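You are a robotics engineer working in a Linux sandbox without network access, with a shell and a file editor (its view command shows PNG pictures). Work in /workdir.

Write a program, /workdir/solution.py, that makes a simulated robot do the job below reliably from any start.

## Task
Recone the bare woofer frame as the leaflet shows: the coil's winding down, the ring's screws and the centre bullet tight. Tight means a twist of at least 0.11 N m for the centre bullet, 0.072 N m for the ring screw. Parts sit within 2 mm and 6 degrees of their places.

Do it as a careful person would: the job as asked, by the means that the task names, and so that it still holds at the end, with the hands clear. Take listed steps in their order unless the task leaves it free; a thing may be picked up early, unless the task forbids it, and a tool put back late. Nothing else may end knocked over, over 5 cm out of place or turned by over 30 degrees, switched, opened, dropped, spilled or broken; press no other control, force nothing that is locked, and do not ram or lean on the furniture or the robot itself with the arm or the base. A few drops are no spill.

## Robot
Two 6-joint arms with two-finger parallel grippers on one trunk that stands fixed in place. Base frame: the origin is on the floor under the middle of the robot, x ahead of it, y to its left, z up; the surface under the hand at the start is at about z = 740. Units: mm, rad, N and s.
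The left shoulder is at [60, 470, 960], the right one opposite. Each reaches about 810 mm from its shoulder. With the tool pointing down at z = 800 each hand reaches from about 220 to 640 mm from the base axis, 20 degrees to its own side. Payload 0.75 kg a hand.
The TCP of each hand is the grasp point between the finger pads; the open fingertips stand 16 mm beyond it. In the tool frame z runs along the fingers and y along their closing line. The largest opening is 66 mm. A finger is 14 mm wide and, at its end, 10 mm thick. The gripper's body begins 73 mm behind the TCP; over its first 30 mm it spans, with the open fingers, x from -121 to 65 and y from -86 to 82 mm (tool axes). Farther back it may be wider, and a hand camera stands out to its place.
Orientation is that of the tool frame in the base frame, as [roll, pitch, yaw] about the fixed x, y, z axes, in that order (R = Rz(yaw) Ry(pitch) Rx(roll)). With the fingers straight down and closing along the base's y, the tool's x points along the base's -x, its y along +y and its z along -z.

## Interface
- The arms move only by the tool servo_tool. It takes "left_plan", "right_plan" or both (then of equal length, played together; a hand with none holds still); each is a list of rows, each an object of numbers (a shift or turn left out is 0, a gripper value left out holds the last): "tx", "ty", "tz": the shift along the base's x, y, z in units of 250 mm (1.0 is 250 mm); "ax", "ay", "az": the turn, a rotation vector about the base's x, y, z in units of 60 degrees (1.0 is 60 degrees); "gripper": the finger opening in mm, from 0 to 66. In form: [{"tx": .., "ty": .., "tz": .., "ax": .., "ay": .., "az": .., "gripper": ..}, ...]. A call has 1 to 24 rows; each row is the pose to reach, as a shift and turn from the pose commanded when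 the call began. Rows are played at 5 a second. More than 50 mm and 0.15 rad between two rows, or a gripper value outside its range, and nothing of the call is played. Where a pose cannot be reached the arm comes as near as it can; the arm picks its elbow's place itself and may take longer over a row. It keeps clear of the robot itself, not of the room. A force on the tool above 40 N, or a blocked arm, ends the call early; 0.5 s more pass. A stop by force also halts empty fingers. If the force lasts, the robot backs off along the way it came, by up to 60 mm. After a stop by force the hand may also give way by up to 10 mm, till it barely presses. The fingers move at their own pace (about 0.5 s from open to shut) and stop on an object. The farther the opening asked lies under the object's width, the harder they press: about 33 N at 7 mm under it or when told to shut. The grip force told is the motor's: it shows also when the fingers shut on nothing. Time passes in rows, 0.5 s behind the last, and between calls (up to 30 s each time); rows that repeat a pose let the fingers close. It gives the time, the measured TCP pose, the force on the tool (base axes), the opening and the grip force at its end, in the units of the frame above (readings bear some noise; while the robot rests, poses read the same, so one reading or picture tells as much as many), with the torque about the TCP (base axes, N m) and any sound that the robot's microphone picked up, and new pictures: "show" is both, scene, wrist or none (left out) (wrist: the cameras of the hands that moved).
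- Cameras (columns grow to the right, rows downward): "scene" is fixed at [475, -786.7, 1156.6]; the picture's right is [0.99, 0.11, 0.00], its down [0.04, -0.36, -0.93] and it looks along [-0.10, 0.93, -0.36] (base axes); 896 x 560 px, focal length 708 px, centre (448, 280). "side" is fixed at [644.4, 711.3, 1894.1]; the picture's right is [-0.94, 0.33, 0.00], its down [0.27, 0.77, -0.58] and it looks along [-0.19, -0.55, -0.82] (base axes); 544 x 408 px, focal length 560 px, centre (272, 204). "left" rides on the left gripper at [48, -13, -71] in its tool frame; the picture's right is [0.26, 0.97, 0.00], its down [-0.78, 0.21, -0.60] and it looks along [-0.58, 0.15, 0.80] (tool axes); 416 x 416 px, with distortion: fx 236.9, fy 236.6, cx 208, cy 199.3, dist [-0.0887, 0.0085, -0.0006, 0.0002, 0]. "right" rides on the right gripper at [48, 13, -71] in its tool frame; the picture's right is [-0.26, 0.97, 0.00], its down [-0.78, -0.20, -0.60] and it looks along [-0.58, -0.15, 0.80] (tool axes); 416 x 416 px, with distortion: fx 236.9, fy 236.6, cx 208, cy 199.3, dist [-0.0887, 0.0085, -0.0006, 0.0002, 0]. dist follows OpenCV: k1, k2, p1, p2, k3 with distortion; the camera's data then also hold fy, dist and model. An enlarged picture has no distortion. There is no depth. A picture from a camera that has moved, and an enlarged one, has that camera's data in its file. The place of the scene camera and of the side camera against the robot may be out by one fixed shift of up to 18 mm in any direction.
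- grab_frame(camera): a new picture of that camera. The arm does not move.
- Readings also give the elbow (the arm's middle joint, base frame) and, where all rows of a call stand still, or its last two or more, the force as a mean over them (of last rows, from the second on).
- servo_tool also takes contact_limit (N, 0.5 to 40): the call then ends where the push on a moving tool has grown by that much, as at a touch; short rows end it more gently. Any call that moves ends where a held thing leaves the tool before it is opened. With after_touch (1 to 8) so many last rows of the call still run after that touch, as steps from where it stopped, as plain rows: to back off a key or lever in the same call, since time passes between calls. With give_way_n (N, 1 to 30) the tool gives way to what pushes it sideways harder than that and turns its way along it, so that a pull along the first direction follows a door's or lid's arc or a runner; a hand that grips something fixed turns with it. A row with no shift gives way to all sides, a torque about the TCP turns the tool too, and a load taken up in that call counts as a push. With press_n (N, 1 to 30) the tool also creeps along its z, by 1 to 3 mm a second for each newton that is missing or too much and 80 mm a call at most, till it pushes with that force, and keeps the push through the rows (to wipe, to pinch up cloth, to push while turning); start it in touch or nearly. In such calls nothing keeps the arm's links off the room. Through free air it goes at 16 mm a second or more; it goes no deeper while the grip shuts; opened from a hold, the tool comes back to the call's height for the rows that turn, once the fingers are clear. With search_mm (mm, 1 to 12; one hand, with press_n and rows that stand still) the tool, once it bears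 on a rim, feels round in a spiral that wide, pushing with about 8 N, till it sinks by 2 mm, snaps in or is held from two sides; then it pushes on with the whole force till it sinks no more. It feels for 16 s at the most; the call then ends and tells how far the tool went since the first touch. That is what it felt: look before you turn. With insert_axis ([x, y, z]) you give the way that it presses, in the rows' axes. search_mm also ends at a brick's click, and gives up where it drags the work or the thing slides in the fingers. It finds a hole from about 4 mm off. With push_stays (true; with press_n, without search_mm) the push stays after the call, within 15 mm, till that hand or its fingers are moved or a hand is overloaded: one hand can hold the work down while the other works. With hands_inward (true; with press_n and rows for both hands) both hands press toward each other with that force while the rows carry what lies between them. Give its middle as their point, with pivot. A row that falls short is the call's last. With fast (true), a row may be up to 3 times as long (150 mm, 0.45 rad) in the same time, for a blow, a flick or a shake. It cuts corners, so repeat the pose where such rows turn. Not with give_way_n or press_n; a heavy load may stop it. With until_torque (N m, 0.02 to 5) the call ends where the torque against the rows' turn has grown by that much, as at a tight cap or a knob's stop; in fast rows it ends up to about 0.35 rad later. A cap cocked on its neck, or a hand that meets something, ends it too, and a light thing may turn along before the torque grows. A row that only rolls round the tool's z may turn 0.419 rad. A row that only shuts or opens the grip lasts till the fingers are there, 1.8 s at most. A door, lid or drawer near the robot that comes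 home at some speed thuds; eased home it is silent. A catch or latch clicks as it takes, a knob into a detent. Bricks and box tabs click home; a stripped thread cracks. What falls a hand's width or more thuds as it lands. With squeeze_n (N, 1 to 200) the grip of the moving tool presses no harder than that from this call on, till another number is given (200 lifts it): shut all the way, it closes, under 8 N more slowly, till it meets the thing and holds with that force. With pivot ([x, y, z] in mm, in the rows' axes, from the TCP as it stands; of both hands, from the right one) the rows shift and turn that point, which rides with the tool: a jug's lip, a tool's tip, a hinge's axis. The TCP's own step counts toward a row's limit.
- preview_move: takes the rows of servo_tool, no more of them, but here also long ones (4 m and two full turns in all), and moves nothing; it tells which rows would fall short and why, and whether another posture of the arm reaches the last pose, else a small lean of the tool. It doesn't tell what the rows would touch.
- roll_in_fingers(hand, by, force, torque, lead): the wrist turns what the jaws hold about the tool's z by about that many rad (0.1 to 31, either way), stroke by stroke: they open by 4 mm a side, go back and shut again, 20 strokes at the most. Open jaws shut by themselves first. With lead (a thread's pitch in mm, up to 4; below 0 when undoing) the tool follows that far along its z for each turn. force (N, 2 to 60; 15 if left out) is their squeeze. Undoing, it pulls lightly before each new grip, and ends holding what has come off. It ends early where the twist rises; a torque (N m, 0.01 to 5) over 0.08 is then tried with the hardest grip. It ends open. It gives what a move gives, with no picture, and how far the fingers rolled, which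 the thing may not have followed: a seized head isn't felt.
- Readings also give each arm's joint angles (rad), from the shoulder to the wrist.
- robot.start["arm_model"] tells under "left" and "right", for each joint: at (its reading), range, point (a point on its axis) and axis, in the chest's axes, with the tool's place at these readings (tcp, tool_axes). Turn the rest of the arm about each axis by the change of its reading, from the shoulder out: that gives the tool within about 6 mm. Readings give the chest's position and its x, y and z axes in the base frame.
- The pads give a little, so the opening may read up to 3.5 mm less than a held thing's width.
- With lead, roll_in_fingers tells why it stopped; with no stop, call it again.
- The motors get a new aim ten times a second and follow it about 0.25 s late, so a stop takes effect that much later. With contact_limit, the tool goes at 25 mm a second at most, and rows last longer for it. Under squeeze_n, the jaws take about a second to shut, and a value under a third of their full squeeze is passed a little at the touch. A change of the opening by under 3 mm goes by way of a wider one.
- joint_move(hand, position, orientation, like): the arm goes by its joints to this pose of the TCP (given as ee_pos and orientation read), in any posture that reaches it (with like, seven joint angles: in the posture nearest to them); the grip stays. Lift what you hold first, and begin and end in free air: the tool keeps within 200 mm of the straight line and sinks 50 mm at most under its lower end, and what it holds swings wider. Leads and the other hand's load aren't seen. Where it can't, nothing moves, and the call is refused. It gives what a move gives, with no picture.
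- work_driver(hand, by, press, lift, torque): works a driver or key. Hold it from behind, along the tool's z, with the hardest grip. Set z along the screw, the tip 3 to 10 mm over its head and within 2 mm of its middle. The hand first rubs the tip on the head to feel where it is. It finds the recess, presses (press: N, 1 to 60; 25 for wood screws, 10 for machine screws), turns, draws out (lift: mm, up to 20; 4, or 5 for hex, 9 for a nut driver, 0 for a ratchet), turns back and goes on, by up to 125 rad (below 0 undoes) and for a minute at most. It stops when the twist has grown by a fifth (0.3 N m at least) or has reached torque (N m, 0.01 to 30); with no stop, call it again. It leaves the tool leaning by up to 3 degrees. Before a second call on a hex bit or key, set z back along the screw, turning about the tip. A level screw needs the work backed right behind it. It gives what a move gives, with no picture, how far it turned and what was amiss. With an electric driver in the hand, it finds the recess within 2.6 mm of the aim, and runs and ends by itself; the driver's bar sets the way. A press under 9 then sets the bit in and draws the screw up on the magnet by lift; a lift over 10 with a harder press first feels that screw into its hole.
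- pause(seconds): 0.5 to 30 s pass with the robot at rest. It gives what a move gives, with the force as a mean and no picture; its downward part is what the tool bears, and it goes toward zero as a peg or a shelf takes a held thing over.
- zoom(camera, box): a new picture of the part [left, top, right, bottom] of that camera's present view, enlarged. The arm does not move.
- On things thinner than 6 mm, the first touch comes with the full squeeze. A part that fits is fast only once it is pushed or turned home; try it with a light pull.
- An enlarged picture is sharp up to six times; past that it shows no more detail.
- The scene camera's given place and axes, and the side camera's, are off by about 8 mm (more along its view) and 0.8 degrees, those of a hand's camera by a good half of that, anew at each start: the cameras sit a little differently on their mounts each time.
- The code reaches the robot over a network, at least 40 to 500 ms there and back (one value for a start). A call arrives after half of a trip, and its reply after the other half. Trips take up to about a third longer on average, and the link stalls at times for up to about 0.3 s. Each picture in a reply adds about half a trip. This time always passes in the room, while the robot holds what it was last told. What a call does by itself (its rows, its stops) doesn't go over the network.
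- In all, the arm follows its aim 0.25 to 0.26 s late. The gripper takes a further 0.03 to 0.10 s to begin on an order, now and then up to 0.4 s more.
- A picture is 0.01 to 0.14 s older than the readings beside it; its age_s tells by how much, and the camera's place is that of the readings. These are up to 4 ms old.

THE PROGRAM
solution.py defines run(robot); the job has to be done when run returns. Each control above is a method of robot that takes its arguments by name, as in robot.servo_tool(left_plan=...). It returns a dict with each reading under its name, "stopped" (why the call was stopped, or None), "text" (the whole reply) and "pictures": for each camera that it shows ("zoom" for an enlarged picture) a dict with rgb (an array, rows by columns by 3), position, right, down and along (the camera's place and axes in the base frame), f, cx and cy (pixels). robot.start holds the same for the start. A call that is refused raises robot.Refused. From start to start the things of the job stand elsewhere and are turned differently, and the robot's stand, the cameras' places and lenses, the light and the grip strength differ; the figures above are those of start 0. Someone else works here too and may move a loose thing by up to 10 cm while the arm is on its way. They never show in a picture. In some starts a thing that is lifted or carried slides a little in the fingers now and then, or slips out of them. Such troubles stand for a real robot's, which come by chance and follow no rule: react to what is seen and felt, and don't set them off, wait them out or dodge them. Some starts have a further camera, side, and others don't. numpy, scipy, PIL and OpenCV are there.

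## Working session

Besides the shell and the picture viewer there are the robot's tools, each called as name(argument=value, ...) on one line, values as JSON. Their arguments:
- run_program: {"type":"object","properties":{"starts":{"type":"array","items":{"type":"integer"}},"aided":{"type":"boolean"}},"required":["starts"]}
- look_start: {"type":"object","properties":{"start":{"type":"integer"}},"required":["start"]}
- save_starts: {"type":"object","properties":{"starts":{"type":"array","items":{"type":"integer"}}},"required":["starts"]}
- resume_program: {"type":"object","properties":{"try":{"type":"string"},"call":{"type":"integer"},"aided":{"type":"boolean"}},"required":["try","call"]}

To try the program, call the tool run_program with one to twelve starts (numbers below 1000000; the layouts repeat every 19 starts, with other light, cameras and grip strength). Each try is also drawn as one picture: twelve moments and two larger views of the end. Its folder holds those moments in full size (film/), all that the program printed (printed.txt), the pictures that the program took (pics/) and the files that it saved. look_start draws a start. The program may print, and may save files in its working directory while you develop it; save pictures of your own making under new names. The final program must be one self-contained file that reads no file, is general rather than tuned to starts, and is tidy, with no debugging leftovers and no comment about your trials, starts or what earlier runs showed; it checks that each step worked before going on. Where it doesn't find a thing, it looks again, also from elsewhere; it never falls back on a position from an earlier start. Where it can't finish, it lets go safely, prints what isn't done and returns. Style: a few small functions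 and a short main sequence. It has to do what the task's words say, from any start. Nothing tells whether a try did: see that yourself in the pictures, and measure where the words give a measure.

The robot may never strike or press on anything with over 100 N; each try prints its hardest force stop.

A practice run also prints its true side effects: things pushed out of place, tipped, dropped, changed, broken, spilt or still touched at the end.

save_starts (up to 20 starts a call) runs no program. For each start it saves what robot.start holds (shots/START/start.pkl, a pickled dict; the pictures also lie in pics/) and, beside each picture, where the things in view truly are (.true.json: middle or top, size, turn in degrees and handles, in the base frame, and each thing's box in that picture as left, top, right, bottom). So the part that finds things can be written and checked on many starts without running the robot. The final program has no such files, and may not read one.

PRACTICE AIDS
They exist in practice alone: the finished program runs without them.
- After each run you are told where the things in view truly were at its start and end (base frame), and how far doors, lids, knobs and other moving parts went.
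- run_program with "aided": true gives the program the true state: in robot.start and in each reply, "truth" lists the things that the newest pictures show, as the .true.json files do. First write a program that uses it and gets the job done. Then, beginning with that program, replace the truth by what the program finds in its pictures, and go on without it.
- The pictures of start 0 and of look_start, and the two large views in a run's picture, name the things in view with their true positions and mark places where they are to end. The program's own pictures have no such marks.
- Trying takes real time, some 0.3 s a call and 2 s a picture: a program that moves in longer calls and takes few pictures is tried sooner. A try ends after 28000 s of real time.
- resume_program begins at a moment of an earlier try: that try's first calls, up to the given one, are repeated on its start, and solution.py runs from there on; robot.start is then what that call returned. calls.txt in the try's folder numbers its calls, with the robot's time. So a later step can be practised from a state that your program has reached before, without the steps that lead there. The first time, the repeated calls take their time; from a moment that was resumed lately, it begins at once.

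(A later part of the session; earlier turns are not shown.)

```bash
cd /workdir && python3 dev/q82.py 'runs/033_start*/out.txt' | cut -c1-260 | head -70
```

```text
36.9 03381 -0.0 32.2(3.6 -0.07) 34.5(0.0+2.4* 0.00) 36.9(0.0+2.4* -0.06)
38.0 03379 -0.0 32.2(3.6 -0.03) 35.8(3.6 0.03) 38.0(3.1+0.5* -0.08) 38.0(0.1+2.4* -0.11)
38.0 03376 -0.0 32.3(3.6 0.02) 35.9(3.6 0.01) 38.0(2.6+1.0* -0.10) 38.0(0.2+2.4* 0.01)
38.0 03379 -0.0 32.2(3.6 -0.09) 35.8(3.6 -0.06) 37.9(3.6 -0.04) 38.0(1.2+2.4* -0.03) 38.0(0.4+2.4* -0.07)
38.1 03395 -0.0 32.3(3.6 0.02) 35.9(3.6 -0.04) 38.0(1.9+1.7* -0.05) 38.0(3.6 -0.03) 38.1(0.7+2.4* -0.12) 38.1(0.2+2.4* -0.02)
38.1 03398 -0.0 32.3(3.6 -0.07) 35.9(3.6 -0.03) 38.0(0.9+2.4* -0.14) 38.1(0.0+2.4* -0.04)
38.1 03398 0.0 32.3(3.6 -0.07) 35.9(2.7+0.9* -0.07) 38.1(1.0+2.4* -0.11)
38.1 03395 -0.0 32.2(3.6 -0.06) 35.8(3.6 0.00) 38.1(3.1+0.5* -0.08) 38.1(0.1+2.4* -0.04)
38.1 03393 -0.0 32.3(3.6 -0.02) 35.6(0.9+2.4* -0.05) 38.1(1.6+1.9* -0.11) 38.1(0.1+2.4* -0.11)
38.1 03395 -0.1 32.2(3.6 -0.01) 35.8(3.6 -0.09) 38.0(3.6 -0.07) 38.1(0.1+2.4* -0.07) 38.1(3.6 -0.02) 38.1(3.6 -0.14) 38.1(3.6 -0.09)
38.2 03377 0.0 32.3(3.6 -0.06) 35.9(1.9+1.7* 0.03) 38.1(1.0+2.4* -0.08) 38.2(0.1+2.4* -0.19)
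38.2 03376 -0.1 32.2(3.6 -0.05) 35.8(2.7+0.9* -0.09) 38.1(2.1+1.4* -0.11) 38.2(0.2+2.4* -0.06)
38.2 03387 -0.1 32.2(3.6 -0.07) 34.6(0.1+2.4* -0.09) 37.9(2.2+1.4* -0.07) 38.2(0.0+2.4* -0.09)
38.2 03377 -0.0 32.2(3.6 0.01) 35.8(3.6 -0.04) 38.2(1.0+2.4* -0.13) 38.2(0.1+2.4* -0.12)
38.2 03377 0.0 32.3(3.6 0.01) 35.9(1.8+1.8* 0.02) 38.2(0.9+2.4* -0.16)
38.3 03376 0.1 32.3(3.6 -0.01) 35.9(3.6 -0.01) 38.2(2.2+1.4* -0.13) 38.3(1.0+2.4* -0.08)
38.4 03379 0.0 32.4(3.6 -0.03) 35.9(3.6 -0.03) 38.3(3.5+0.1* -0.11) 38.4(0.2+2.4* -0.10)
38.5 03389 -0.0 32.3(3.6 -0.02) 35.9(3.6 -0.08) 38.3(0.1+2.4* -0.03) 38.5(0.1+2.4* -0.04)
38.5 03389 -0.0 32.3(3.6 0.00) 35.9(1.3+2.3* -0.06) 38.4(1.0+2.4* -0.07) 38.5(0.5+2.4* -0.12)
38.5 03393 -0.1 32.2(3.6 0.05) 35.7(1.2+2.4* 0.01) 38.5(2.9+0.7* -0.12) 38.5(0.6+2.4* -0.08)
38.6 03382 0.0 32.3(3.6 -0.02) 35.9(3.6 -0.04) 38.4(2.6+1.0* -0.08) 38.6(0.2+2.4* -0.12)
38.7 03393 -0.0 32.3(3.6 0.02) 35.8(3.6 -0.07) 38.7(2.2+1.3* -0.08) 38.7(0.9+2.4* -0.05)
38.8 03382 -0.1 32.2(3.6 0.05) 35.8(3.6 -0.06) 38.3(3.0+0.6* -0.06) 38.8(0.1+2.4* -0.14)
38.9 03387 -0.0 32.2(3.6 -0.06) 35.8(3.6 0.05) 38.4(2.6+1.0* -0.10) 38.9(0.3+2.4* -0.18)
39.0 03393 -0.1 32.3(3.6 0.03) 35.9(3.6 -0.05) 38.9(3.3+0.3* -0.08) 39.0(0.1+2.4* -0.15)
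39.1 03387 -0.0 32.2(3.6 -0.06) 35.9(1.6+2.0* -0.05) 39.0(1.0+2.4* -0.04) 39.1(0.2+2.4* -0.06)
39.1 03380 -0.0 32.3(3.6 -0.02) 35.8(3.6 -0.05) 39.1(1.0+2.4* -0.08) 39.1(0.2+2.4* -0.06)
39.2 03381 -0.0 32.2(3.6 -0.06) 35.8(3.6 -0.02) 38.7(3.6 -0.05) 39.0(0.3+2.4* -0.06) 39.2(0.1+2.4* -0.03)
39.2 03381 -0.1 32.2(3.6 -0.08) 35.8(3.6 -0.04) 38.9(3.3+0.3* -0.09) 38.9(3.3+0.3* -0.09) 39.2(0.1+2.4* -0.11)
39.2 03398 0.0 32.3(3.6 -0.04) 35.9(3.6 -0.02) 39.2(3.3+0.3* -0.07) 39.2(0.6+2.4* -0.10)
39.2 03395 -0.1 32.2(3.6 -0.05) 35.5(1.0+2.4* -0.01) 38.8(3.6 -0.09) 39.2(0.3+2.4* -0.14) 39.2(0.2+2.4* -0.11)
39.3 03381 -0.1 32.2(3.6 -0.09) 35.8(3.6+0.1* -0.06) 39.0(1.5+2.1* -0.09) 39.1(1.5+2.1* -0.18) 39.2(3.5+0.1* -0.09) 39.2(1.0+2.4* -0.11) 39.3(1.1+2.4* -0.12) 39.3(0.6+2.4* -0.09)
39.4 03390 -0.1 32.2(3.6 -0.02) 35.7(3.6 0.03) 38.9(3.6 -0.11) 39.1(3.4+0.2* -0.22) 39.1(3.6 -0.03) 39.2(0.2+2.4* -0.22) 39.3(3.4+0.2* -0.17) 39.4(3.6 -0.14)
39.5 03377 -0.0 32.3(3.6 0.02) 35.9(3.6 0.03) 39.3(3.6 -0.05) 39.5(0.5+2.4* -0.04) 39.5(0.3+2.4* -0.16)
39.6 03376 -0.0 32.3(3.6 0.01) 35.9(3.6 -0.04) 39.0(3.6 -0.14) 39.0(1.3+2.3* -0.05) 39.1(1.1+2.4* -0.09) 39.4(3.6 -0.01) 39.6(3.6 -0.04)
40.9 03382 -0.0 32.3(3.6 -0.02) 35.8(1.9+1.7* -0.03) 39.4(2.4+1.2* -0.06) 40.6(1.3+2.3* -0.08) 40.9(0.1+2.4* -0.25)
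41.5 03390 -0.2 32.1(3.6 -0.04) 35.7(3.6 -0.02) 39.3(3.6 0.03) 41.5(2.5+1.1* -0.11) 41.5(3.6 -0.16) 41.5(0.2+2.4* -0.07) 41.5(3.6 -0.12)
41.5 03390 -0.1 32.1(3.6 -0.03) 35.8(3.4+0.2* -0.04) 39.4(3.6 -0.01) 41.5(0.9+2.4* -0.11) 41.5(0.1+2.4* -0.06)
41.6 03389 0.0 32.3(3.6 -0.01) 35.9(2.3+1.3* 0.01) 39.5(3.6 -0.07) 41.6(2.5+1.1* -0.10) 41.6(0.1+2.4* -0.04)
41.7 03379 -0.1 32.2(3.6 -0.03) 35.8(3.6 -0.00) 39.4(3.6 -0.05) 41.6(1.8+1.8* -0.01) 41.7(0.2+2.4* -0.13)
41.7 03398 0.0 32.4(3.6 0.05) 35.9(2.0+1.6* -0.03) 39.6(3.6+0.1* -0.04) 41.7(1.9+1.7* -0.11) 41.7(0.1+2.4* -0.10)
41.7 03389 -0.0 32.3(3.6 0.02) 35.8(3.6 -0.03) 38.3(0.1+2.4* -0.08) 41.6(2.3+1.3* -0.13) 41.7(0.1+2.4* -0.07)
41.8 03380 0.1 32.3(3.6 -0.02) 35.7(1.0+2.4* -0.02) 39.3(1.8+1.8* -0.10) 41.8(1.0+2.4* -0.25) 41.8(0.1+2.4* -0.04)
41.8 03380 0.0 32.3(3.6 -0.07) 35.8(3.6 -0.04) 39.4(1.1+2.4* -0.08) 41.8(0.1+2.4* -0.03)
42.2 03390 0.2 32.5(3.6 -0.07) 36.0(3.6 -0.02) 39.6(3.6 -0.07) 42.1(3.6 -0.10) 42.0(3.2+0.4* -0.04) 42.1(1.3+2.3* -0.06) 42.2(3.6 -0.09)
42.5 03380 0.6 32.9(3.6 -0.02) 36.5(3.6 -0.05) 40.1(2.5+1.1* 0.01) 42.5(1.0+2.4* -0.15)
42.8 03382 -0.1 32.3(3.6 0.04) 35.8(3.6 -0.07) 39.4(2.0+1.5* 0.03) 42.5(3.3+0.3* -0.11) 42.8(0.1+2.4* -0.08)
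43.7 03387 0.9 33.2(3.6 -0.06) 36.7(1.3+2.3* -0.02) 40.3(2.0+1.6* -0.06) 43.2(2.2+1.4* -0.08) 43.4(1.5+2.1* -0.12) 43.7(0.1+2.4* -0.10)
```

```bash
cd /workdir && f=$(ls runs/033_start76*/out.txt) && grep -n "^> tighten" $f | head; awk '/^> tighten/{n++} n>=1 && n<=4' $f | grep -v "^      c\|fit " | cut -c1-220 | grep -v "roll [0-9]* -" | awk '/^> tighten/{print; k=0} /take_stance/{print} /ST turned/{k++} k>=9 || k<1{print}' | head -150
```

```text
647:> tighten 703 t 1034.4 w 1724 cpu 149 screw [ -0. -68.  73.] t0
741:> tighten 809 t 1198.4 w 2110 cpu 152 screw [-68.   0.  73.] t0
820:> tighten 905 t 1346.6 w 2487 cpu 154 screw [68.  0. 73.] t0
899:> tighten 992 t 1480.6 w 2756 cpu 156 screw [ 0. 68. 73.] t0
> tighten 703 t 1034.4 w 1724 cpu 149 screw [ -0. -68.  73.] t0
> tighten 703 t 1034.4 w 1724 cpu 149 screw [ -0. -68.  73.] t0
> take_stance 703 t 1034.4 w 1724 cpu 149 screw [ -0. -68.  73.] t0
> take_stance 703 t 1034.4 w 1724 cpu 149 screw [ -0. -68.  73.] t0
    approach take_stance -2.13
    approach take_stance -2.13
< take_stance right z 815.5 sweep 3.6 span 466 tilt 1
< take_stance right z 815.5 sweep 3.6 span 466 tilt 1
      h 716 1 [-1.14 -2.06 -2.13] -> [ 0.63  0.26 -1.82] 0.2 [  1. -25.  -7.  -0.   0.]
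    grip 717 7.7 27.3
    roll 718 3.6 3.594 {} tw 0.01  [318.43 -87.92 814.68] [3.  3.4 0.2] 7.7
   ST turned 32.31 held False ['[319.0, -88.0, 809.0] y-163 t0', '[361.0, -35.0, 776.0] y-83 t0'] [280.0]
      h 762 1 [-0.07  0.25  2.8 ] -> [-0.36 -0.25  2.91] 0.2 [-1. 10. -1. -1.  4.]
    grip 763 7.4 27.4
    roll 764 3.6 3.6 {'until_torque': 0.03} tw -0.04  [319.05 -89.54 813.59] [ 0.4 -2.   1.4] 7.4
   ST turned 35.91 held False ['[318.0, -89.0, 808.0] y-9 t0', '[361.0, -35.0, 776.0] y-83 t0'] [74.0]
      h 767 1 [-0.65 -0.94  1.98] -> [0.23 0.17 1.79] 0.2 [ 1. -2.  5. -2. -4.]
    grip 768 8.0 27.1
    roll 769 3.6 3.576 {'until_torque': 0.03} tw -0.14  [318.71 -88.97 812.28] [3.9 5.7 3.4] 7.6
   ST turned 39.49 held False ['[318.0, -89.0, 808.0] y172 t0', '[361.0, -35.0, 776.0] y-83 t0'] [255.0]
      h 772 4 [ 0.24 -1.16  2.06] -> [ 0.72 -0.34  1.97] 0.2 [-1.  8. -6. -0.  3.]
    grip 776 7.9 26.9
    !! 777 ['stopped in row 7 (right hand): the torque grew by the amount asked; the commanded pose is now the measured one']
    roll 777 3.6 1.305 {'until_torque': 0.03} tw 0.10 STOP [317.21 -87.95 812.48] [5.4 6.6 1. ] 7.7
    roll 779 2.29 2.286 {} tw -0.05  [316.45 -85.54 812.5 ] [ 0.4  1.1 -1.1] 8.1
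   ST turned 40.79 held True ['[317.0, -87.0, 808.0] y168 t0', '[361.0, -34.0, 776.0] y-85 t0'] [253.0]
      h 782 1 [-0.67  0.16  2.18] -> [-0.57  0.16  2.18] 0.2 [-0.  4. -4. -1.  3.]
    grip 783 7.3 26.7
    !! 784 ['stopped in row 7 (right hand): the torque grew by the amount asked; the commanded pose is now the measured one']
    roll 784 3.6 1.111 {'until_torque': 0.03} tw -0.01 STOP [317.11 -88.01 813.19] [2.2 4.  0.9] 7.3
    roll 786 2.4 2.391 {} tw -0.09  [317.2  -87.9  812.89] [3.9 6.9 4.3] 7.3
   ST turned 41.90 held True ['[317.0, -88.0, 808.0] y163 t0', '[360.0, -35.0, 776.0] y-84 t0'] [247.0]
      h 789 2 [-0.88  0.96  2.48] -> [-0.29  0.57  1.47] 0.3 [ 0. 10. 13. -1. -4.]
    grip 791 7.8 27.5
    roll 792 3.6 3.591 {'until_torque': 0.03} tw -0.01  [316.86 -87.67 812.38] [-2.2 -1.9  0.2] 7.9
   ST turned 45.49 held False ['[317.0, -88.0, 808.0] y146 t0', '[360.0, -35.0, 776.0] y-84 t0'] [230.0]
      h 795 4 [-1.07 -0.25  1.87] -> [-0.68  0.26  1.77] 0.3 [ 0.  2.  3. -1. -4.]
    grip 799 8.0 26.9
    roll 800 3.6 3.591 {'until_torque': 0.03} tw -0.04  [317.35 -88.09 812.19] [0.1 0.1 1.2] 8.0
   ST turned 49.09 held False ['[317.0, -88.0, 808.0] y135 t0', '[360.0, -35.0, 776.0] y-84 t0'] [219.0]
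> sighted 805 t 1198.4 w 2103 cpu 151 right screw
< sighted screw [316.6 -88.3 807.8] t1
> tighten 809 t 1198.4 w 2110 cpu 152 screw [-68.   0.  73.] t0
> tighten 809 t 1198.4 w 2110 cpu 152 screw [-68.   0.  73.] t0
> take_stance 809 t 1198.4 w 2110 cpu 152 screw [-68.   0.  73.] t0
> take_stance 809 t 1198.4 w 2110 cpu 152 screw [-68.   0.  73.] t0
    approach take_stance 0.16
    approach take_stance 0.16
< take_stance right z 815.5 sweep 3.6 span 543 tilt 0
< take_stance right z 815.5 sweep 3.6 span 543 tilt 0
      h 823 1 [-0.54 -0.31 -0.04] -> [ 0.06 -0.5  -0.23] 0.3 [-0. -9.  6. -3. -2.]
    grip 824 7.6 27.4
    roll 825 3.6 3.586 {} tw -0.04  [306.95   6.31 814.98] [-1.8 -3.3  0.3] 7.6
   ST turned 32.29 held False ['[305.0, 8.0, 808.0] y-52 t0', '[357.0, -36.0, 776.0] y-85 t0'] [33.0]
      h 874 1 [-1.35 -0.17  1.72] -> [-0.26  0.32  1.71] 0.2 [-0.  3. -1. -2.  4.]
    grip 875 7.7 26.6
    roll 876 3.6 3.597 {'until_torque': 0.03} tw -0.01  [304.5    9.48 812.78] [ 4.2 10.1  0.2] 7.7
   ST turned 35.88 held False ['[306.0, 9.0, 808.0] y102 t0', '[358.0, -35.0, 776.0] y-85 t0'] [187.0]
      h 879 4 [-0.35 -0.28  2.27] -> [ 0.15 -0.88  1.97] 0.3 [ 1.  4.  0. -2.  0.]
    grip 883 8.0 26.7
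    !! 884 ['stopped in row 9 (right hand): the torque grew by the amount asked; the commanded pose is now the measured one']
    roll 884 3.6 2.226 {'until_torque': 0.03} tw 0.07 STOP [304.2    7.67 812.28] [-4.1 -7.8 -2.4] 8.0
    roll 886 1.37 1.363 {} tw -0.13  [304.36  10.   812.3 ] [ 6.5 14.7  2.7] 7.8
   ST turned 38.11 held True ['[306.0, 9.0, 808.0] y-32 t0', '[357.0, -35.0, 776.0] y-86 t0'] [54.0]
      h 889 4 [ 3.35 -2.17  1.67] -> [ 1.45 -0.48  2.76] 0.1 [ 2.  6. -9.  2.  4.]
    grip 893 7.5 27.0
    !! 894 ['stopped in row 6 (right hand): the torque grew by the amount asked; the commanded pose is now the measured one']
    roll 894 3.6 0.977 {'until_torque': 0.03} tw 0.09 STOP [307.74   7.97 813.08] [-5.  -8.7 -0.6] 7.4
    roll 896 2.4 2.398 {} tw -0.08  [305.53  11.21 813.19] [-2.3 -2.3 -0.2] 7.5
   ST turned 39.09 held True ['[306.0, 11.0, 808.0] y-36 t0', '[357.0, -34.0, 776.0] y-87 t0'] [51.0]
> sighted 901 t 1346.6 w 2482 cpu 153 right screw
< sighted screw [305.6  10.1 808. ] t1
> tighten 905 t 1346.6 w 2487 cpu 154 screw [68.  0. 73.] t0
> tighten 905 t 1346.6 w 2487 cpu 154 screw [68.  0. 73.] t0
> take_stance 905 t 1346.6 w 2487 cpu 154 screw [68.  0. 73.] t0
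> take_stance 905 t 1346.6 w 2487 cpu 154 screw [68.  0. 73.] t0
    approach take_stance -0.75
    approach take_stance -0.75
< take_stance right z 815.5 sweep 3.6 span 528 tilt 1
< take_stance right z 815.5 sweep 3.6 span 528 tilt 1
      h 918 1 [-1.74 -0.79 -2.66] -> [-0.16  0.53 -2.25] 0.1 [  1. -21. -10.  -2.   4.]
    grip 919 7.7 26.5
    roll 920 3.6 3.59 {} tw -0.01  [407.22 -79.98 813.65] [3.7 5.4 0.3] 8.0
   ST turned 32.30 held False ['[408.0, -80.0, 808.0] y-8 t0', '[357.0, -35.0, 776.0] y-87 t0'] [79.0]
      h 966 2 [ 0.44 -0.08  1.97] -> [-0.25 -0.49  1.96] 0.2 [-3.  2. -3.  2. -3.]
    grip 968 7.3 26.8
    roll 969 3.6 3.586 {'until_torque': 0.03} tw 0.01  [407.91 -81.21 813.24] [ 0.8 -0.2  2.3] 7.3
   ST turned 35.89 held False ['[407.0, -81.0, 808.0] y148 t0', '[357.0, -35.0, 776.0] y-87 t0'] [235.0]
      h 972 1 [ 0.54 -0.38  2.13] -> [ 0.24 -0.38  2.13] 0.2 [ 2. -2.  5.  3. -4.]
    grip 973 7.5 27.4
    !! 974 ['stopped in row 10 (right hand): the torque grew by the amount asked; the commanded pose is now the measured one']
    roll 974 3.6 2.62 {'until_torque': 0.03} tw 0.04 STOP [407.36 -80.8  813.13] [-6.8 -5.9 -0.7] 7.4
    roll 976 0.98 0.965 {} tw -0.10  [407.8  -81.2  813.24] [ 0.8 -0.1  2.4] 7.5
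   ST turned 38.51 held True ['[408.0, -81.0, 808.0] y25 t0', '[357.0, -35.0, 776.0] y-87 t0'] [112.0]
      h 979 1 [ 0.25 -1.08  2.54] -> [ 0.54 -0.37  2.24] 0.2 [0. 4. 0. 1. 4.]
    grip 980 7.5 26.6
    !! 981 ['stopped in row 5 (right hand): the torque grew by the amount asked; the commanded pose is now the measured one']
    roll 981 3.6 0.162 {'until_torque': 0.03} tw 0.06 STOP [407.93 -80.46 812.94] [-5.  -3.5 -0.2] 7.5
    roll 983 2.4 2.389 {} tw 0.01  [408.24 -80.55 812.84] [11.7 10.2  5.9] 7.5
   ST turned 38.67 held True ['[408.0, -80.0, 808.0] y25 t0', '[357.0, -35.0, 776.0] y-87 t0'] [112.0]
> sighted 988 t 1480.6 w 2750 cpu 155 right screw
< sighted screw [407.6 -81.3 807.5] t1
> tighten 992 t 1480.6 w 2756 cpu 156 screw [ 0. 68. 73.] t0
> tighten 992 t 1480.6 w 2756 cpu 156 screw [ 0. 68. 73.] t0
> take_stance 992 t 1480.6 w 2756 cpu 156 screw [ 0. 68. 73.] t0
> take_stance 992 t 1480.6 w 2756 cpu 156 screw [ 0. 68. 73.] t0
    approach take_stance -2.32
    approach take_stance -2.32
< take_stance left z 815.5 sweep 3.6 span 573 tilt 0
< take_stance left z 815.5 sweep 3.6 span 573 tilt 0
      h 1009 1 [ 0.6   0.13 -2.63] -> [ 0.19  0.32 -2.23] 0.4 [ -0. -20.   6.  -2.  -6.]
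    grip 1010 7.8 26.7
    roll 1011 3.6 3.586 {} tw -0.01  [401.76  16.98 813.28] [ 6.9 -9.5  0.1] 7.5
   ST turned 32.28 held False ['[404.0, 16.0, 808.0] y-106 t0', '[357.0, -34.0, 776.0] y-88 t0'] [342.0]
      h 1064 1 [0.5  0.43 2.07] -> [0.31 0.13 2.17] 0.1 [ 1.  4. -7.  2.  1.]
    grip 1065 7.9 26.7
    !! 1066 ['stopped in row 11 (left hand): the torque grew by the amount asked; the commanded pose is now the measured one']
    roll 1066 3.6 2.733 {'until_torque': 0.03} tw -0.01 STOP [404.58  17.3  813.15] [-0.8  2.2 -1. ] 7.9
    roll 1068 0.87 0.861 {} tw -0.09  [404.46  17.18 813.16] [ 5.6 -5.6  2.8] 7.9
   ST turned 35.01 held True ['[404.0, 16.0, 808.0] y49 t0', '[357.0, -34.0, 776.0] y-88 t0'] [137.0]
      h 1071 4 [1.1  0.34 2.52] -> [-0.31  0.42  3.15] 0.2 [-1. 13.  9. -4. -3.]
    grip 1075 7.8 27.2
    !! 1076 ['stopped in row 9 (left hand): the torque grew by the amount asked; the commanded pose is now the measured one']
    roll 1076 3.6 2.142 {'until_torque': 0.03} tw 0.05 STOP [402.86  18.13 813.89] [-2.8  4.3 -1.5] 7.6
    roll 1078 1.46 1.446 {} tw -0.11  [405.8   18.92 813.98] [ 3.8 -0.2  4.4] 7.8
   ST turned 37.15 held True ['[403.0, 17.0, 808.0] y-80 t0', '[357.0, -33.0, 776.0] y-87 t0'] [7.0]
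      h 1081 2 [-0.43  1.71  2.76] -> [-0.3   0.62  2.33] 0.3 [-1. 20. 19.  2. -6.]
    grip 1083 7.6 27.1
    !! 1084 ['stopped in row 5 (left hand): the torque grew by the amount asked; the commanded pose is now the measured one']
    roll 1084 3.6 0.162 {'until_torque': 0.03} tw 0.11 STOP [400.93  15.79 812.95] [ 0.5 -0.2 -0.3] 7.8
    roll 1086 2.4 2.388 {} tw -0.06  [404.57  19.17 813.29] [-18.9  27.6   0.1] 7.8
   ST turned 37.32 held True ['[405.0, 16.0, 808.0] y-87 t0', '[358.0, -33.0, 776.0] y-88 t0'] [1.0]
> sighted 1091 t 1636.4 w 3177 cpu 158 left screw
< sighted screw [404.3  16.3 808.1] t1
> plan 1095 t 1636.4 w 3182 cpu 158
< plan right bullet [ 608.  -183.5  777. ] t0 tilt 60 span 578 place bullet [ 290. -290.  777.] t0
> pick 1095 t 1636.4 w 3190 cpu 166 right bullet [ 608.  -183.5  777. ] t0
    approach pick 19.77
< TROUBLE pick the hand was held up over the bullet
    !! 1114 ['stopped in row 3 (right hand): the force on the tool passed its limit at 40 N (the readings are from after the stop); the commanded pose is now the me']
> gather 1115 t 1676.6 w 3227 cpu 167 bullet
> examine 1133 t 1711.4 w 3265 cpu 168 bullet [ 608. -182.  740.]
< examine None
> examine 1140 t 1730.0 w 3285 cpu 172 bullet [ 652. -184.  740.]
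< examine None
> examine 1140 t 1730.0 w 3287 cpu 174 bullet [562. 410. 740.]
< examine None
> examine 1158 t 1770.5 w 3331 cpu 179 bullet [358. -34. 770.]
< examine None
> gather 1175 t 1807.8 w 3371 cpu 184 bullet
```

```bash
cd /workdir && cat > dev/q83.py <<'E'
import re,glob,sys,numpy as np
rows=[]
for f in sorted(glob.glob(sys.argv[1] if len(sys.argv)>1 else 'runs/03[23]_start*/out.txt')):
    cur=None; S=[]; pend=[]; st=None
    for l in open(f):
        if l.startswith('> tighten'):
            cur='bullet' if 'bullet' in l else 'screw'; key=l.split('cpu')[1].split(None,1)[1]
            if not S or S[-1][0]!=key: S.append([key,[],None])
        if l.startswith('< take_stance') and S: S[-1][2]=l.split()[2]
        m=re.match(r'\s+grip \d+ (\S+) (\S+)',l)
        if m: g=(float(m[1]),float(m[2]))
        m=re.match(r'\s+roll (\d+) (\S+) (\S+) (\{.*\}) tw (\S+) (STOP)?\s*\[(.*?)\] \[(.*?)\] (\S+)',l)
        if m and float(m[2])>0: pend.append((float(m[3]),float(m[5]),float(m[7].split()[2]),float(m[9]),bool(m[6])))
        m=re.match(r'\s+ST turned (\S+) held (\w+) \[(.*)\] \[(.*)\]',l)
        if m:
            y=re.findall(r'[-\d.]+',m[4].replace('float64',''))
            z=re.findall(r'\[[-\d.]+, [-\d.]+, (8[\d.]+)\]',m[3])
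            if cur=='screw': S[-1][1].append((float(m[1]),m[2]=='True',float(y[0]) if y else np.nan,pend,float(z[0]) if z else np.nan,g))
            pend=[]
    for n,(k,s,arm) in enumerate(S):
        if not s: continue
        tot=[s[0][3][0][0]]
        for a,b in zip(s,s[1:]): tot.append(tot[-1]+np.radians((a[2]-b[2]+60)%360-60))
        tot=np.array(tot); z=np.array([x[4] for x in s]); 
        if np.isnan(tot[-1]): continue
        ok=(tot<37.5)&~np.isnan(z); ok[0]=False
        z0=z[ok]+0.8*tot[ok]/2/np.pi
        lo,hi=(z0-.5).max(),(z0+.5).min()
        free=np.mean([x[3][-1][1] for t,x in zip(tot,s) if t<37 and not x[1]]); tight=[x[3][-1][1] for t,x in zip(tot,s) if t>tot[-1]-.7]
        late=[x for t,x in zip(tot,s) if t>tot[-1]-.7]
        rows.append((tot[-1],f"{f[5:8]+f[14:-8]} #{n} {arm[0]} z0 {lo:.2f}..{hi:.2f}  zend {lo-.8*tot[-1]/2/np.pi:.2f}..{hi-.8*tot[-1]/2/np.pi:.2f} free {free:.3f} tight {np.mean(tight):.3f} n{len(tight)} F {s[-1][5][1]} open {np.mean([x[3][-1][3] for x in late]):.1f} tipz {np.mean([x[3][-1][2] for x in late]):.1f} creep {tot[-1]-tot[tot>tot[-1]-.7][0]:.2f}"))
for r in sorted(rows): print('%.1f'%r[0],r[1])
E
python3 dev/q83.py
```

```text
36.9 03381 #3 l z0 812.42..812.60  zend 807.72..807.90 free -0.037 tight -0.060 n1 F 21.1 open 7.9 tipz 813.8 creep 0.00
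37.9 03269 #1 r z0 812.41..812.61  zend 807.58..807.78 free -0.038 tight -0.090 n2 F 31.4 open 7.9 tipz 812.7 creep 0.10
37.9 03266 #1 l z0 812.41..812.61  zend 807.58..807.78 free -0.037 tight -0.135 n2 F 32.6 open 7.8 tipz 813.0 creep 0.03
38.0 03379 #2 r z0 812.42..812.60  zend 807.58..807.77 free -0.016 tight -0.095 n2 F 28.7 open 7.6 tipz 813.3 creep 0.02
38.0 03264 #1 r z0 812.41..812.61  zend 807.57..807.77 free -0.017 tight -0.010 n3 F 33.0 open 7.4 tipz 813.1 creep 0.00
38.0 03376 #2 r z0 812.41..812.61  zend 807.57..807.77 free -0.003 tight -0.045 n2 F 26.6 open 7.5 tipz 813.0 creep 0.00
38.0 03379 #0 r z0 812.41..812.60  zend 807.57..807.76 free -0.024 tight -0.047 n3 F 28.8 open 7.7 tipz 812.9 creep 0.14
38.1 03395 #1 r z0 812.42..812.61  zend 807.57..807.76 free -0.018 tight -0.055 n4 F 25.1 open 7.6 tipz 813.2 creep 0.03
38.1 03398 #2 r z0 812.41..812.61  zend 807.56..807.76 free -0.021 tight -0.090 n2 F 33.1 open 7.8 tipz 812.5 creep 0.07
38.1 03398 #3 l z0 812.87..812.61  zend 808.02..807.76 free -0.033 tight -0.110 n1 F 32.5 open 7.6 tipz 813.3 creep 0.00
38.1 03395 #2 r z0 812.69..812.78  zend 807.84..807.92 free -0.033 tight -0.060 n2 F 25.0 open 7.8 tipz 812.3 creep 0.05
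38.1 03264 #3 r z0 813.15..812.61  zend 808.30..807.76 free -0.033 tight -0.030 n2 F 32.9 open 7.3 tipz 814.2 creep 0.00
38.1 03393 #3 l z0 812.69..812.61  zend 807.84..807.75 free -0.032 tight -0.110 n2 F 33.5 open 7.7 tipz 813.6 creep 0.07
38.1 03395 #0 r z0 812.41..812.60  zend 807.56..807.75 free -0.052 tight -0.078 n5 F 25.2 open 7.8 tipz 813.2 creep 0.09
38.2 03377 #2 l z0 812.41..812.61  zend 807.56..807.75 free -0.042 tight -0.135 n2 F 33.3 open 7.8 tipz 813.3 creep 0.07
38.2 03376 #3 l z0 812.41..812.60  zend 807.56..807.74 free -0.027 tight -0.085 n2 F 27.1 open 7.8 tipz 813.6 creep 0.10
38.2 03387 #3 l z0 812.41..812.59  zend 807.55..807.74 free -0.004 tight -0.080 n2 F 33.2 open 7.8 tipz 813.2 creep 0.24
38.2 03377 #3 l z0 812.41..812.61  zend 807.55..807.74 free -0.030 tight -0.125 n2 F 33.6 open 7.7 tipz 813.3 creep -0.05
38.2 03377 #1 l z0 812.42..812.61  zend 807.55..807.74 free -0.021 tight -0.160 n1 F 33.3 open 8.1 tipz 813.2 creep 0.00
38.2 03273 #1 r z0 812.40..812.60  zend 807.53..807.73 free -0.023 tight -0.102 n6 F 31.1 open 7.7 tipz 812.6 creep 0.12
38.3 03273 #3 r z0 812.41..812.61  zend 807.54..807.74 free -0.034 tight -0.090 n2 F 30.8 open 7.7 tipz 812.5 creep 0.00
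38.3 03267 #0 l z0 812.60..812.69  zend 807.72..807.82 free -0.042 tight -0.030 n1 F 26.8 open 8.0 tipz 813.7 creep 0.00
38.3 03376 #1 r z0 812.42..812.62  zend 807.54..807.74 free -0.006 tight -0.105 n2 F 27.0 open 7.7 tipz 812.7 creep 0.05
38.3 03267 #1 r z0 812.60..812.68  zend 807.72..807.81 free 0.013 tight -0.083 n3 F 26.9 open 7.8 tipz 812.7 creep 0.05
38.4 03379 #3 l z0 813.88..812.62  zend 809.00..807.74 free -0.034 tight -0.105 n2 F 29.0 open 7.2 tipz 814.2 creep 0.02
38.4 03264 #2 l z0 812.41..812.61  zend 807.52..807.72 free -0.013 tight -0.040 n2 F 33.2 open 7.8 tipz 813.3 creep 0.00
38.4 03264 #0 r z0 812.41..812.63  zend 807.52..807.74 free 0.025 tight -0.068 n6 F 33.1 open 7.6 tipz 812.8 creep 0.14
38.5 03269 #2 r z0 812.69..812.78  zend 807.80..807.88 free -0.053 tight -0.079 n7 F 30.8 open 7.7 tipz 813.0 creep 0.23
38.5 03389 #0 r z0 812.61..812.69  zend 807.70..807.79 free -0.023 tight -0.035 n2 F 29.8 open 7.7 tipz 812.4 creep 0.23
38.5 03389 #1 l z0 812.61..812.70  zend 807.70..807.79 free -0.022 tight -0.095 n2 F 29.8 open 7.8 tipz 813.5 creep 0.14
38.5 03393 #1 l z0 812.40..812.60  zend 807.50..807.69 free -0.004 tight -0.100 n2 F 32.8 open 8.0 tipz 813.1 creep 0.00
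38.6 03265 #3 r z0 812.78..812.61  zend 807.87..807.70 free -0.017 tight -0.150 n2 F 32.4 open 7.9 tipz 813.1 creep 0.19
38.6 03273 #2 l z0 812.60..812.70  zend 807.69..807.78 free -0.028 tight -0.135 n2 F 30.7 open 7.8 tipz 813.4 creep 0.14
38.6 03273 #0 l z0 812.42..812.62  zend 807.50..807.71 free -0.029 tight -0.117 n3 F 31.0 open 7.8 tipz 813.4 creep 0.07
38.6 03382 #2 r z0 812.41..812.62  zend 807.50..807.70 free -0.012 tight -0.100 n2 F 32.9 open 7.6 tipz 812.6 creep 0.24
38.6 03259 #0 l z0 812.41..812.61  zend 807.49..807.69 free -0.021 tight -0.080 n3 F 29.1 open 7.8 tipz 813.3 creep 0.05
38.6 03275 #1 l z0 812.41..812.59  zend 807.49..807.66 free -0.012 tight -0.124 n7 F 21.2 open 8.0 tipz 813.7 creep 0.47
38.7 03265 #0 r z0 812.60..812.69  zend 807.67..807.76 free -0.037 tight -0.040 n3 F 33.2 open 7.7 tipz 812.9 creep 0.38
38.7 03393 #0 r z0 812.41..812.61  zend 807.48..807.68 free -0.053 tight -0.065 n2 F 33.2 open 7.7 tipz 812.5 creep 0.03
38.8 03269 #0 r z0 812.41..812.61  zend 807.47..807.68 free -0.022 tight -0.115 n2 F 30.5 open 7.8 tipz 812.6 creep -0.02
38.8 03382 #0 r z0 812.40..812.60  zend 807.46..807.66 free -0.013 tight -0.100 n2 F 33.0 open 7.7 tipz 812.5 creep 0.54
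38.8 03272 #0 l z0 812.41..812.61  zend 807.46..807.66 free -0.042 tight -0.180 n3 F 32.9 open 7.8 tipz 813.4 creep 0.23
38.9 03387 #0 l z0 812.41..812.60  zend 807.46..807.66 free -0.003 tight -0.140 n2 F 32.6 open 7.8 tipz 813.2 creep 0.45
38.9 03266 #2 r z0 812.60..812.69  zend 807.64..807.73 free -0.013 tight -0.105 n2 F 32.8 open 7.8 tipz 812.6 creep 0.07
39.0 03259 #2 l z0 812.78..812.69  zend 807.81..807.72 free -0.032 tight -0.102 n6 F 29.0 open 6.5 tipz 813.1 creep 0.09
39.0 03393 #2 r z0 812.69..812.77  zend 807.72..807.80 free 0.003 tight -0.115 n2 F 32.6 open 7.9 tipz 812.8 creep 0.09
39.0 03275 #2 r z0 812.69..812.78  zend 807.72..807.81 free -0.041 tight -0.087 n4 F 20.8 open 7.9 tipz 812.8 creep 0.12
39.1 03387 #2 l z0 812.61..812.69  zend 807.63..807.72 free -0.036 tight -0.050 n2 F 33.2 open 7.8 tipz 813.1 creep 0.03
39.1 03380 #1 r z0 812.61..812.70  zend 807.62..807.71 free -0.023 tight -0.070 n2 F 32.9 open 7.9 tipz 812.8 creep 0.02
39.2 03275 #0 r z0 812.60..812.68  zend 807.62..807.70 free -0.036 tight -0.107 n6 F 21.4 open 7.9 tipz 812.6 creep 0.28
39.2 03381 #1 l z0 812.69..812.78  zend 807.70..807.79 free -0.034 tight -0.047 n3 F 20.7 open 8.1 tipz 813.4 creep 0.49
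39.2 03381 #2 l z0 812.69..812.78  zend 807.70..807.79 free -0.045 tight -0.097 n3 F 21.2 open 8.2 tipz 813.7 creep 0.31
39.2 03398 #0 r z0 812.69..812.78  zend 807.70..807.79 free -0.034 tight -0.085 n2 F 33.3 open 7.2 tipz 813.0 creep 0.03
39.2 03395 #3 l z0 812.60..812.69  zend 807.60..807.69 free -0.023 tight -0.113 n3 F 24.6 open 7.9 tipz 813.2 creep 0.40
39.3 03381 #0 l z0 812.69..812.78  zend 807.69..807.78 free -0.072 tight -0.113 n6 F 20.5 open 8.0 tipz 813.2 creep 0.30
39.4 03259 #1 l z0 812.62..812.71  zend 807.61..807.69 free -0.037 tight -0.160 n2 F 28.8 open 7.8 tipz 813.3 creep 0.44
39.4 03390 #1 l z0 813.23..812.77  zend 808.22..807.76 free -0.006 tight -0.148 n6 F 25.0 open 8.1 tipz 813.5 creep 0.42
39.5 03377 #0 l z0 812.61..812.70  zend 807.58..807.67 free -0.021 tight -0.083 n3 F 33.3 open 7.7 tipz 813.2 creep 0.24
39.6 03265 #1 r z0 812.69..812.77  zend 807.65..807.73 free -0.016 tight -0.143 n3 F 32.6 open 7.9 tipz 813.2 creep 0.58
39.6 03269 #3 l z0 812.79..812.87  zend 807.75..807.83 free -0.037 tight -0.110 n3 F 30.9 open 7.8 tipz 813.3 creep 0.45
39.6 03376 #0 r z0 812.86..812.78  zend 807.82..807.73 free 0.009 tight -0.066 n5 F 26.9 open 7.8 tipz 812.4 creep 0.63
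39.6 03266 #0 r z0 812.60..812.69  zend 807.56..807.64 free -0.030 tight -0.147 n3 F 32.6 open 7.8 tipz 812.5 creep 0.68
39.7 03265 #2 r z0 812.69..812.78  zend 807.64..807.73 free -0.020 tight -0.087 n4 F 32.8 open 7.9 tipz 813.1 creep 0.28
40.7 03267 #3 r z0 812.87..813.05  zend 807.68..807.87 free -0.009 tight -0.105 n2 F 26.9 open 7.9 tipz 812.8 creep 0.02
40.7 03266 #3 l z0 812.87..812.91  zend 807.69..807.73 free -0.026 tight -0.105 n2 F 33.4 open 7.8 tipz 813.1 creep 0.00
40.9 03382 #3 r z0 813.32..813.06  zend 808.11..807.85 free -0.024 tight -0.165 n2 F 32.9 open 7.8 tipz 812.6 creep 0.26
41.5 03390 #2 r z0 812.86..813.05  zend 807.57..807.76 free -0.007 tight -0.115 n4 F 25.0 open 7.8 tipz 812.5 creep 0.07
41.5 03390 #3 l z0 813.13..813.05  zend 807.84..807.76 free -0.004 tight -0.085 n2 F 25.0 open 8.2 tipz 813.6 creep 0.05
41.6 03389 #2 r z0 812.87..813.07  zend 807.57..807.77 free -0.001 tight -0.070 n2 F 29.8 open 7.5 tipz 813.4 creep 0.03
41.7 03379 #1 l z0 812.86..813.06  zend 807.55..807.75 free -0.003 tight -0.070 n2 F 29.1 open 8.0 tipz 813.2 creep 0.03
41.7 03398 #1 l z0 812.88..813.08  zend 807.57..807.77 free 0.012 tight -0.105 n2 F 33.1 open 7.6 tipz 813.9 creep 0.00
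41.7 03389 #3 l z0 812.87..813.06  zend 807.56..807.75 free -0.013 tight -0.100 n2 F 30.3 open 7.8 tipz 812.9 creep 0.16
41.8 03272 #3 l z0 812.87..813.06  zend 807.55..807.75 free -0.042 tight -0.170 n2 F 32.5 open 7.8 tipz 813.5 creep 0.05
41.8 03380 #3 r z0 813.25..813.05  zend 807.93..807.73 free -0.019 tight -0.145 n2 F 32.8 open 7.6 tipz 812.9 creep 0.03
41.8 03380 #0 l z0 813.06..813.16  zend 807.74..807.83 free -0.032 tight -0.030 n1 F 33.0 open 7.7 tipz 813.5 creep 0.00
42.1 03267 #2 l z0 812.87..813.05  zend 807.52..807.69 free -0.011 tight -0.095 n2 F 26.7 open 8.1 tipz 813.8 creep 0.52
42.1 03272 #1 l z0 812.83..813.02  zend 807.46..807.66 free -0.019 tight -0.155 n2 F 33.1 open 7.6 tipz 813.7 creep 0.28
42.2 03272 #2 l z0 812.87..813.07  zend 807.50..807.70 free -0.032 tight -0.135 n2 F 32.8 open 8.1 tipz 813.3 creep 0.49
42.2 03390 #0 r z0 813.09..813.18  zend 807.72..807.81 free -0.007 tight -0.073 n4 F 24.9 open 7.8 tipz 812.5 creep 0.05
42.5 03380 #2 l z0 812.95..813.15  zend 807.54..807.74 free -0.036 tight -0.150 n1 F 33.0 open 7.8 tipz 813.5 creep 0.00
42.5 03259 #3 l z0 813.48..813.12  zend 808.06..807.71 free -0.009 tight -0.160 n1 F 28.8 open 7.8 tipz 813.1 creep 0.00
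42.8 03382 #1 r z0 813.15..813.23  zend 807.70..807.78 free -0.010 tight -0.095 n2 F 32.3 open 7.7 tipz 812.5 creep 0.28
43.7 03387 #1 l z0 813.17..813.27  zend 807.61..807.71 free -0.034 tight -0.100 n3 F 32.7 open 7.7 tipz 813.3 creep 0.47
49.4 03275 #3 l z0 816.89..814.08  zend 810.60..807.79 free -0.029 tight -0.060 n2 F 21.0 open 8.3 tipz 813.8 creep 0.21
```

```bash
cd /workdir && cat dev/e17.py | head -90; ls runs | tr '\n' ' ' | cut -c1-3000; cat dev/e22.py; cat dev/aid.py; cat dev/rec.py
```

```text
def turn_test(room,shape,place):
    arm,sweep=take_stance(room,shape,place); R=G['R']; start=arm.q[5]; total=0
    def state():
        T=truth_now(R,room.other(arm).name); near=[t for t in T.get(shape.name,[]) if t['centre'][2]>790]
        say('STATE',round(total,1),[short(t) for t in near+T.get('frame',[])])
    def stroke(angle,T,shut=True,**k):
        nonlocal total
        if shut: arm.grip(0,squeeze_n=200)
        r=roll(arm,angle,0 if shut else shape.width+10,until_torque=T,**k); st=arm.reply['stopped']; total+=r*shut
        roll(arm,start-arm.q[5],shape.width+10); state(); return r,st
    state()
    for T in(.03,.06): stroke(sweep,T,False)
    quick=0
    for i in range(20):
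        r,st=stroke(sweep,(.06,.09,.12)[i%3] if total<28 and shape is SCREW else .06)
        quick=quick+1 if st and r<.8 else 0
        if quick>=2 and total>(20 if shape is SCREW else 10): break
    for T in(.08,.1,.12,.15,.2,.3): stroke(.8,T)
    if shape is BULLET:
        for T in(.12,.15,.2,.3): stroke(.8,T,press_n=10)
    stroke(.8,.1); let_go(arm)
def job(R):
    k=int(os.getcwd().split('start')[-1]) if 'start' in os.getcwd() else None
    if k is None:
        T=[t for t in R.start['truth'] if t['name']=='bare woofer frame'][0]['centre']; L=pickle.load(open('/workdir/dev/layouts.pkl','rb'))
        k=min(range(19),key=lambda k:norm(np.array([t for t in L[k] if t['name']=='bare woofer frame'][0]['centre'])-T))
    seq=[RING,SCREW] if k in(1,2,5,7) else [COIL,BULLET] if k in(10,6,8) else [COIL,SPIDER,CONE,RING]
    room=Room(R); say('layout',k,[s.name for s in seq])
    try:
        persist(room,prepare)
        for shape in seq:
            places=[pose(spot+shape.seat*UP) for spot in (INSERTS if shape is SCREW else np.zeros((1,3)))]
            place=places[persist(room,fit_part,shape,places)]
            if shape.torque: turn_test(room,shape,place)
    except Trouble as t: say('STOP',t)
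    for arm in room.arms: rest(arm,room)
def run(robot): recorded(robot,job)
002_start1 003_start1 004_start0 004_start10 005_start1 006_start1 006_start20 007_start1 008_start1 009_start7 010_start7 011_start10 012_start1 013_start1 014_start1 015_start1 016_start1 017_start1 018_start1 019_start1 020_start1 021_start1 022_start1 023_start1 024_start0 024_start1 024_start11 024_start14 024_start15 024_start17 024_start2 024_start3 024_start4 024_start5 024_start6 024_start8 025_start10 025_start2 025_start7 026_start1 026_start10 026_start12 026_start15 026_start16 026_start18 026_start2 026_start5 026_start6 026_start7 026_start8 026_start9 027_start1 027_start10 027_start12 027_start14 027_start2 027_start3 027_start4 027_start5 027_start6 027_start7 027_start8 027_start9 028_start1 028_start10 028_start12 028_start14 028_start2 028_start3 028_start4 028_start5 028_start6 028_start7 028_start8 028_start9 029_start1 029_start10 029_start12 029_start14 029_start2 029_start3 029_start4 029_start5 029_start6 029_start7 029_start8 029_start9 030_start38 030_start39 030_start41 030_start42 030_start43 030_start44 030_start48 030_start49 030_start51 030_start52 030_start54 030_start55 031_start38 031_start39 031_start40 031_start41 031_start42 031_start43 031_start44 031_start45 031_start46 031_start47 031_start48 031_start49 032_start57 032_start59 032_start60 032_start64 032_start65 032_start66 032_start67 032_start68 032_start69 032_start72 032_start73 032_start75 033_start76 033_start77 033_start79 033_start80 033_start81 033_start82 033_start87 033_start89 033_start90 033_start93 033_start95 033_start98 034_start114 034_start133 034_start152 034_start171 035_start190 035_start192 035_start193 035_start197 035_start198 035_start199 035_start200 035_start202 035_start204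 035_start205 035_start206 035_start208 
# layout 0: only the bullet
def job(robot):
    room=Room(robot)
    try:
        persist(room,prepare)
        persist(room,fill,BULLET,[pose(BULLET.seat*UP)],tries=3)
    except Trouble as t: print('Stopped',t)
    for arm in room.arms: rest(arm,room)
def run(robot): recorded(robot,job)
NAMES={'bare woofer frame':FRAME,'voice coil':COIL,'spider ring':SPIDER,'paper cone':CONE,'clamp ring':RING,'ring screw':SCREW,'centre bullet':BULLET}
def true_things(T):
    parts=[];fixtures=[];frame=None;leaflet=([0],[900])
    for t in T:
        c=np.array(t['centre'],float)
        if t['name'] in NAMES:
            sh=NAMES[t['name']]; p=Part(sh,pose(c-[0,0,sh.height/2],about_z(np.radians(t['yaw']+(45 if sh is FRAME else 0))))); p.tilt=t.get('tilt',0)
            if sh is FRAME: frame=p
            else: parts.append(p)
        if t['name']=='electric cross screwdriver':
            fixtures=drivers(c[0]+1,c[1]-41)
        if t['name']=='leaflet':
            d=level(np.radians(t['yaw'])); n=level(np.radians(t['yaw']-90)); e=[c+n*t['size'][1]/2+s*210*d for s in(1,-1)]
            leaflet=([e[0][1]-41,e[0][1]-40,e[1][1]+40,e[1][1]+41],[900,e[0][0],e[1][0],900])
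    return frame,parts,fixtures,leaflet
import pickle, time, sys, os
np.set_printoptions(precision=2,suppress=True,linewidth=200)
class Rec:
    def __init__(s,robot):
        s.r=robot; s.log=[('start',{},s.strip(robot.start))]; s.start=robot.start; s.Refused=robot.Refused; s.last=dict(robot.start)
    def strip(s,r):
        d=dict(r)
        if 'pictures' in d: d['pictures']={c:dict({k:v for k,v in p.items() if k!='rgb'},**({'jpg':cv2.imencode('.jpg',p['rgb'][...,::-1],[cv2.IMWRITE_JPEG_QUALITY,94,cv2.IMWRITE_JPEG_SAMPLING_FACTOR,cv2.IMWRITE_JPEG_SAMPLING_FACTOR_444])[1].tobytes()} if c=='zoom' else {})) for c,p in d['pictures'].items()}
        return d
    def __getattr__(s,n):
        def f(**k):
            t=time.time(); r=getattr(s.r,n)(**k); s.log.append((n,k,dict(s.strip(r),wall=(t,time.time(),time.process_time())))); s.last.update(r); return r
        return f
OUT=open('out.txt','w',buffering=1); TAGS=[]; G={}
def say(*a): OUT.write(' '.join(str(x) for x in a)+'\n')
def finish(R,room):
    pickle.dump(R.log,open('log.pkl','wb')); pickle.dump(TAGS,open('tags.pkl','wb'))
    pickle.dump(([a.error for a in room.arms],room.woofer.at if room.woofer else None),open('cal.pkl','wb'))
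```

```bash
cd /workdir && for r in 026_start2 026_start7 026_start10; do echo == $r; grep -E "STATE|roll [0-9]+ [0-9]" runs/$r/out.txt | cut -c1-170 | tail -34; done
```

```text
== 026_start2
    roll 303 3.6 3.58 {'until_torque': 0.06} tw 0.02 [415.37 174.64 808.39] [11.  -9.6 -3. ] 0.0
STATE 36.0 ['[430.0, 194.0, 811.0] y-130 t0', '[384.0, 143.0, 776.0] y-177 t0']
    roll 307 3.6 3.58 {'until_torque': 0.06} tw 0.05 [415.04 174.   808.39] [ 0.8 -2.8 -4. ] 0.3
STATE 39.5 ['[430.0, 194.0, 811.0] y-130 t0', '[385.0, 144.0, 776.0] y-177 t0']
    roll 311 3.6 3.582 {'until_torque': 0.06} tw 0.04 [416.28 174.   809.38] [ 8.7 -7.9 -1.9] 0.2
STATE 43.1 ['[430.0, 195.0, 811.0] y-129 t0', '[385.0, 144.0, 776.0] y-176 t0']
    roll 315 3.6 3.587 {'until_torque': 0.06} tw 0.07 [415.81 174.44 808.78] [ 7.4 -7.  -3.3] 0.0
STATE 46.7 ['[429.0, 196.0, 811.0] y-129 t0', '[385.0, 144.0, 776.0] y-176 t0']
    roll 319 3.6 3.579 {'until_torque': 0.06} tw 0.04 [415.12 173.66 808.79] [ 9.1 -9.9 -1.9] 0.0
STATE 50.3 ['[429.0, 196.0, 811.0] y-129 t0', '[385.0, 145.0, 776.0] y-176 t0']
    roll 323 3.6 3.582 {'until_torque': 0.06} tw 0.03 [415.45 174.35 808.61] [10.5 -9.2 -1.3] 0.1
STATE 53.9 ['[429.0, 197.0, 811.0] y-128 t0', '[385.0, 145.0, 776.0] y-175 t0']
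    roll 327 3.6 3.589 {'until_torque': 0.06} tw 0.06 [415.41 174.58 808.2 ] [ 6.6 -6.8 -3.9] 0.0
STATE 57.5 ['[429.0, 197.0, 811.0] y-128 t0', '[385.0, 145.0, 776.0] y-175 t0']
    roll 331 3.6 3.578 {'until_torque': 0.06} tw 0.04 [415.37 174.02 808.59] [ 7.2 -6.4 -3. ] 0.2
STATE 61.0 ['[429.0, 197.0, 811.0] y-128 t0', '[385.0, 145.0, 776.0] y-175 t0']
    roll 335 3.6 3.587 {'until_torque': 0.06} tw 0.04 [415.67 174.43 808.2 ] [ 12.2 -10.5  -2.2] 0.2
STATE 64.6 ['[429.0, 197.0, 811.0] y-128 t0', '[385.0, 145.0, 776.0] y-175 t0']
    roll 339 3.6 3.586 {'until_torque': 0.06} tw 0.07 [415.07 174.78 808.01] [ 7.3 -6.7 -2.4] 0.1
STATE 68.2 ['[429.0, 197.0, 811.0] y-128 t0', '[385.0, 145.0, 776.0] y-175 t0']
    roll 343 0.8 0.777 {'until_torque': 0.08} tw -0.04 [416.93 174.82 818.15] [-3.1  2.   0.6] 0.2
STATE 69.0 ['[429.0, 197.0, 811.0] y-128 t0', '[385.0, 145.0, 776.0] y-175 t0']
    roll 347 0.8 0.773 {'until_torque': 0.1} tw -0.03 [417.22 175.03 818.05] [-2.1  2.4  1.8] 0.4
STATE 69.8 ['[429.0, 197.0, 811.0] y-128 t0', '[385.0, 145.0, 776.0] y-175 t0']
    roll 351 0.8 0.776 {'until_torque': 0.12} tw -0.09 [417.79 175.22 817.85] [-2.3  3.5  1.6] 0.0
STATE 70.5 ['[429.0, 197.0, 811.0] y-128 t0', '[385.0, 145.0, 776.0] y-175 t0']
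    roll 355 0.8 0.77 {'until_torque': 0.15} tw -0.06 [417.82 175.03 817.45] [ 3.8 -3.3  3. ] 0.0
STATE 71.3 ['[429.0, 197.0, 811.0] y-128 t0', '[385.0, 145.0, 776.0] y-175 t0']
    roll 359 0.8 0.773 {'until_torque': 0.2} tw -0.03 [417.82 175.14 817.45] [-3.1  3.1  0.9] 0.2
STATE 72.1 ['[429.0, 197.0, 811.0] y-128 t0', '[385.0, 145.0, 776.0] y-175 t0']
    roll 363 0.8 0.771 {'until_torque': 0.3} tw -0.07 [417.04 175.16 817.49] [-2.5  3.7  2.2] 0.0
STATE 72.9 ['[429.0, 197.0, 811.0] y-128 t0', '[385.0, 145.0, 776.0] y-175 t0']
    roll 367 0.8 0.777 {'until_torque': 0.1} tw -0.05 [417.   174.59 817.18] [-2.4  3.4  1.4] 0.1
STATE 73.6 ['[429.0, 197.0, 811.0] y-128 t0', '[385.0, 145.0, 776.0] y-175 t0']
== 026_start7
== 026_start10
```

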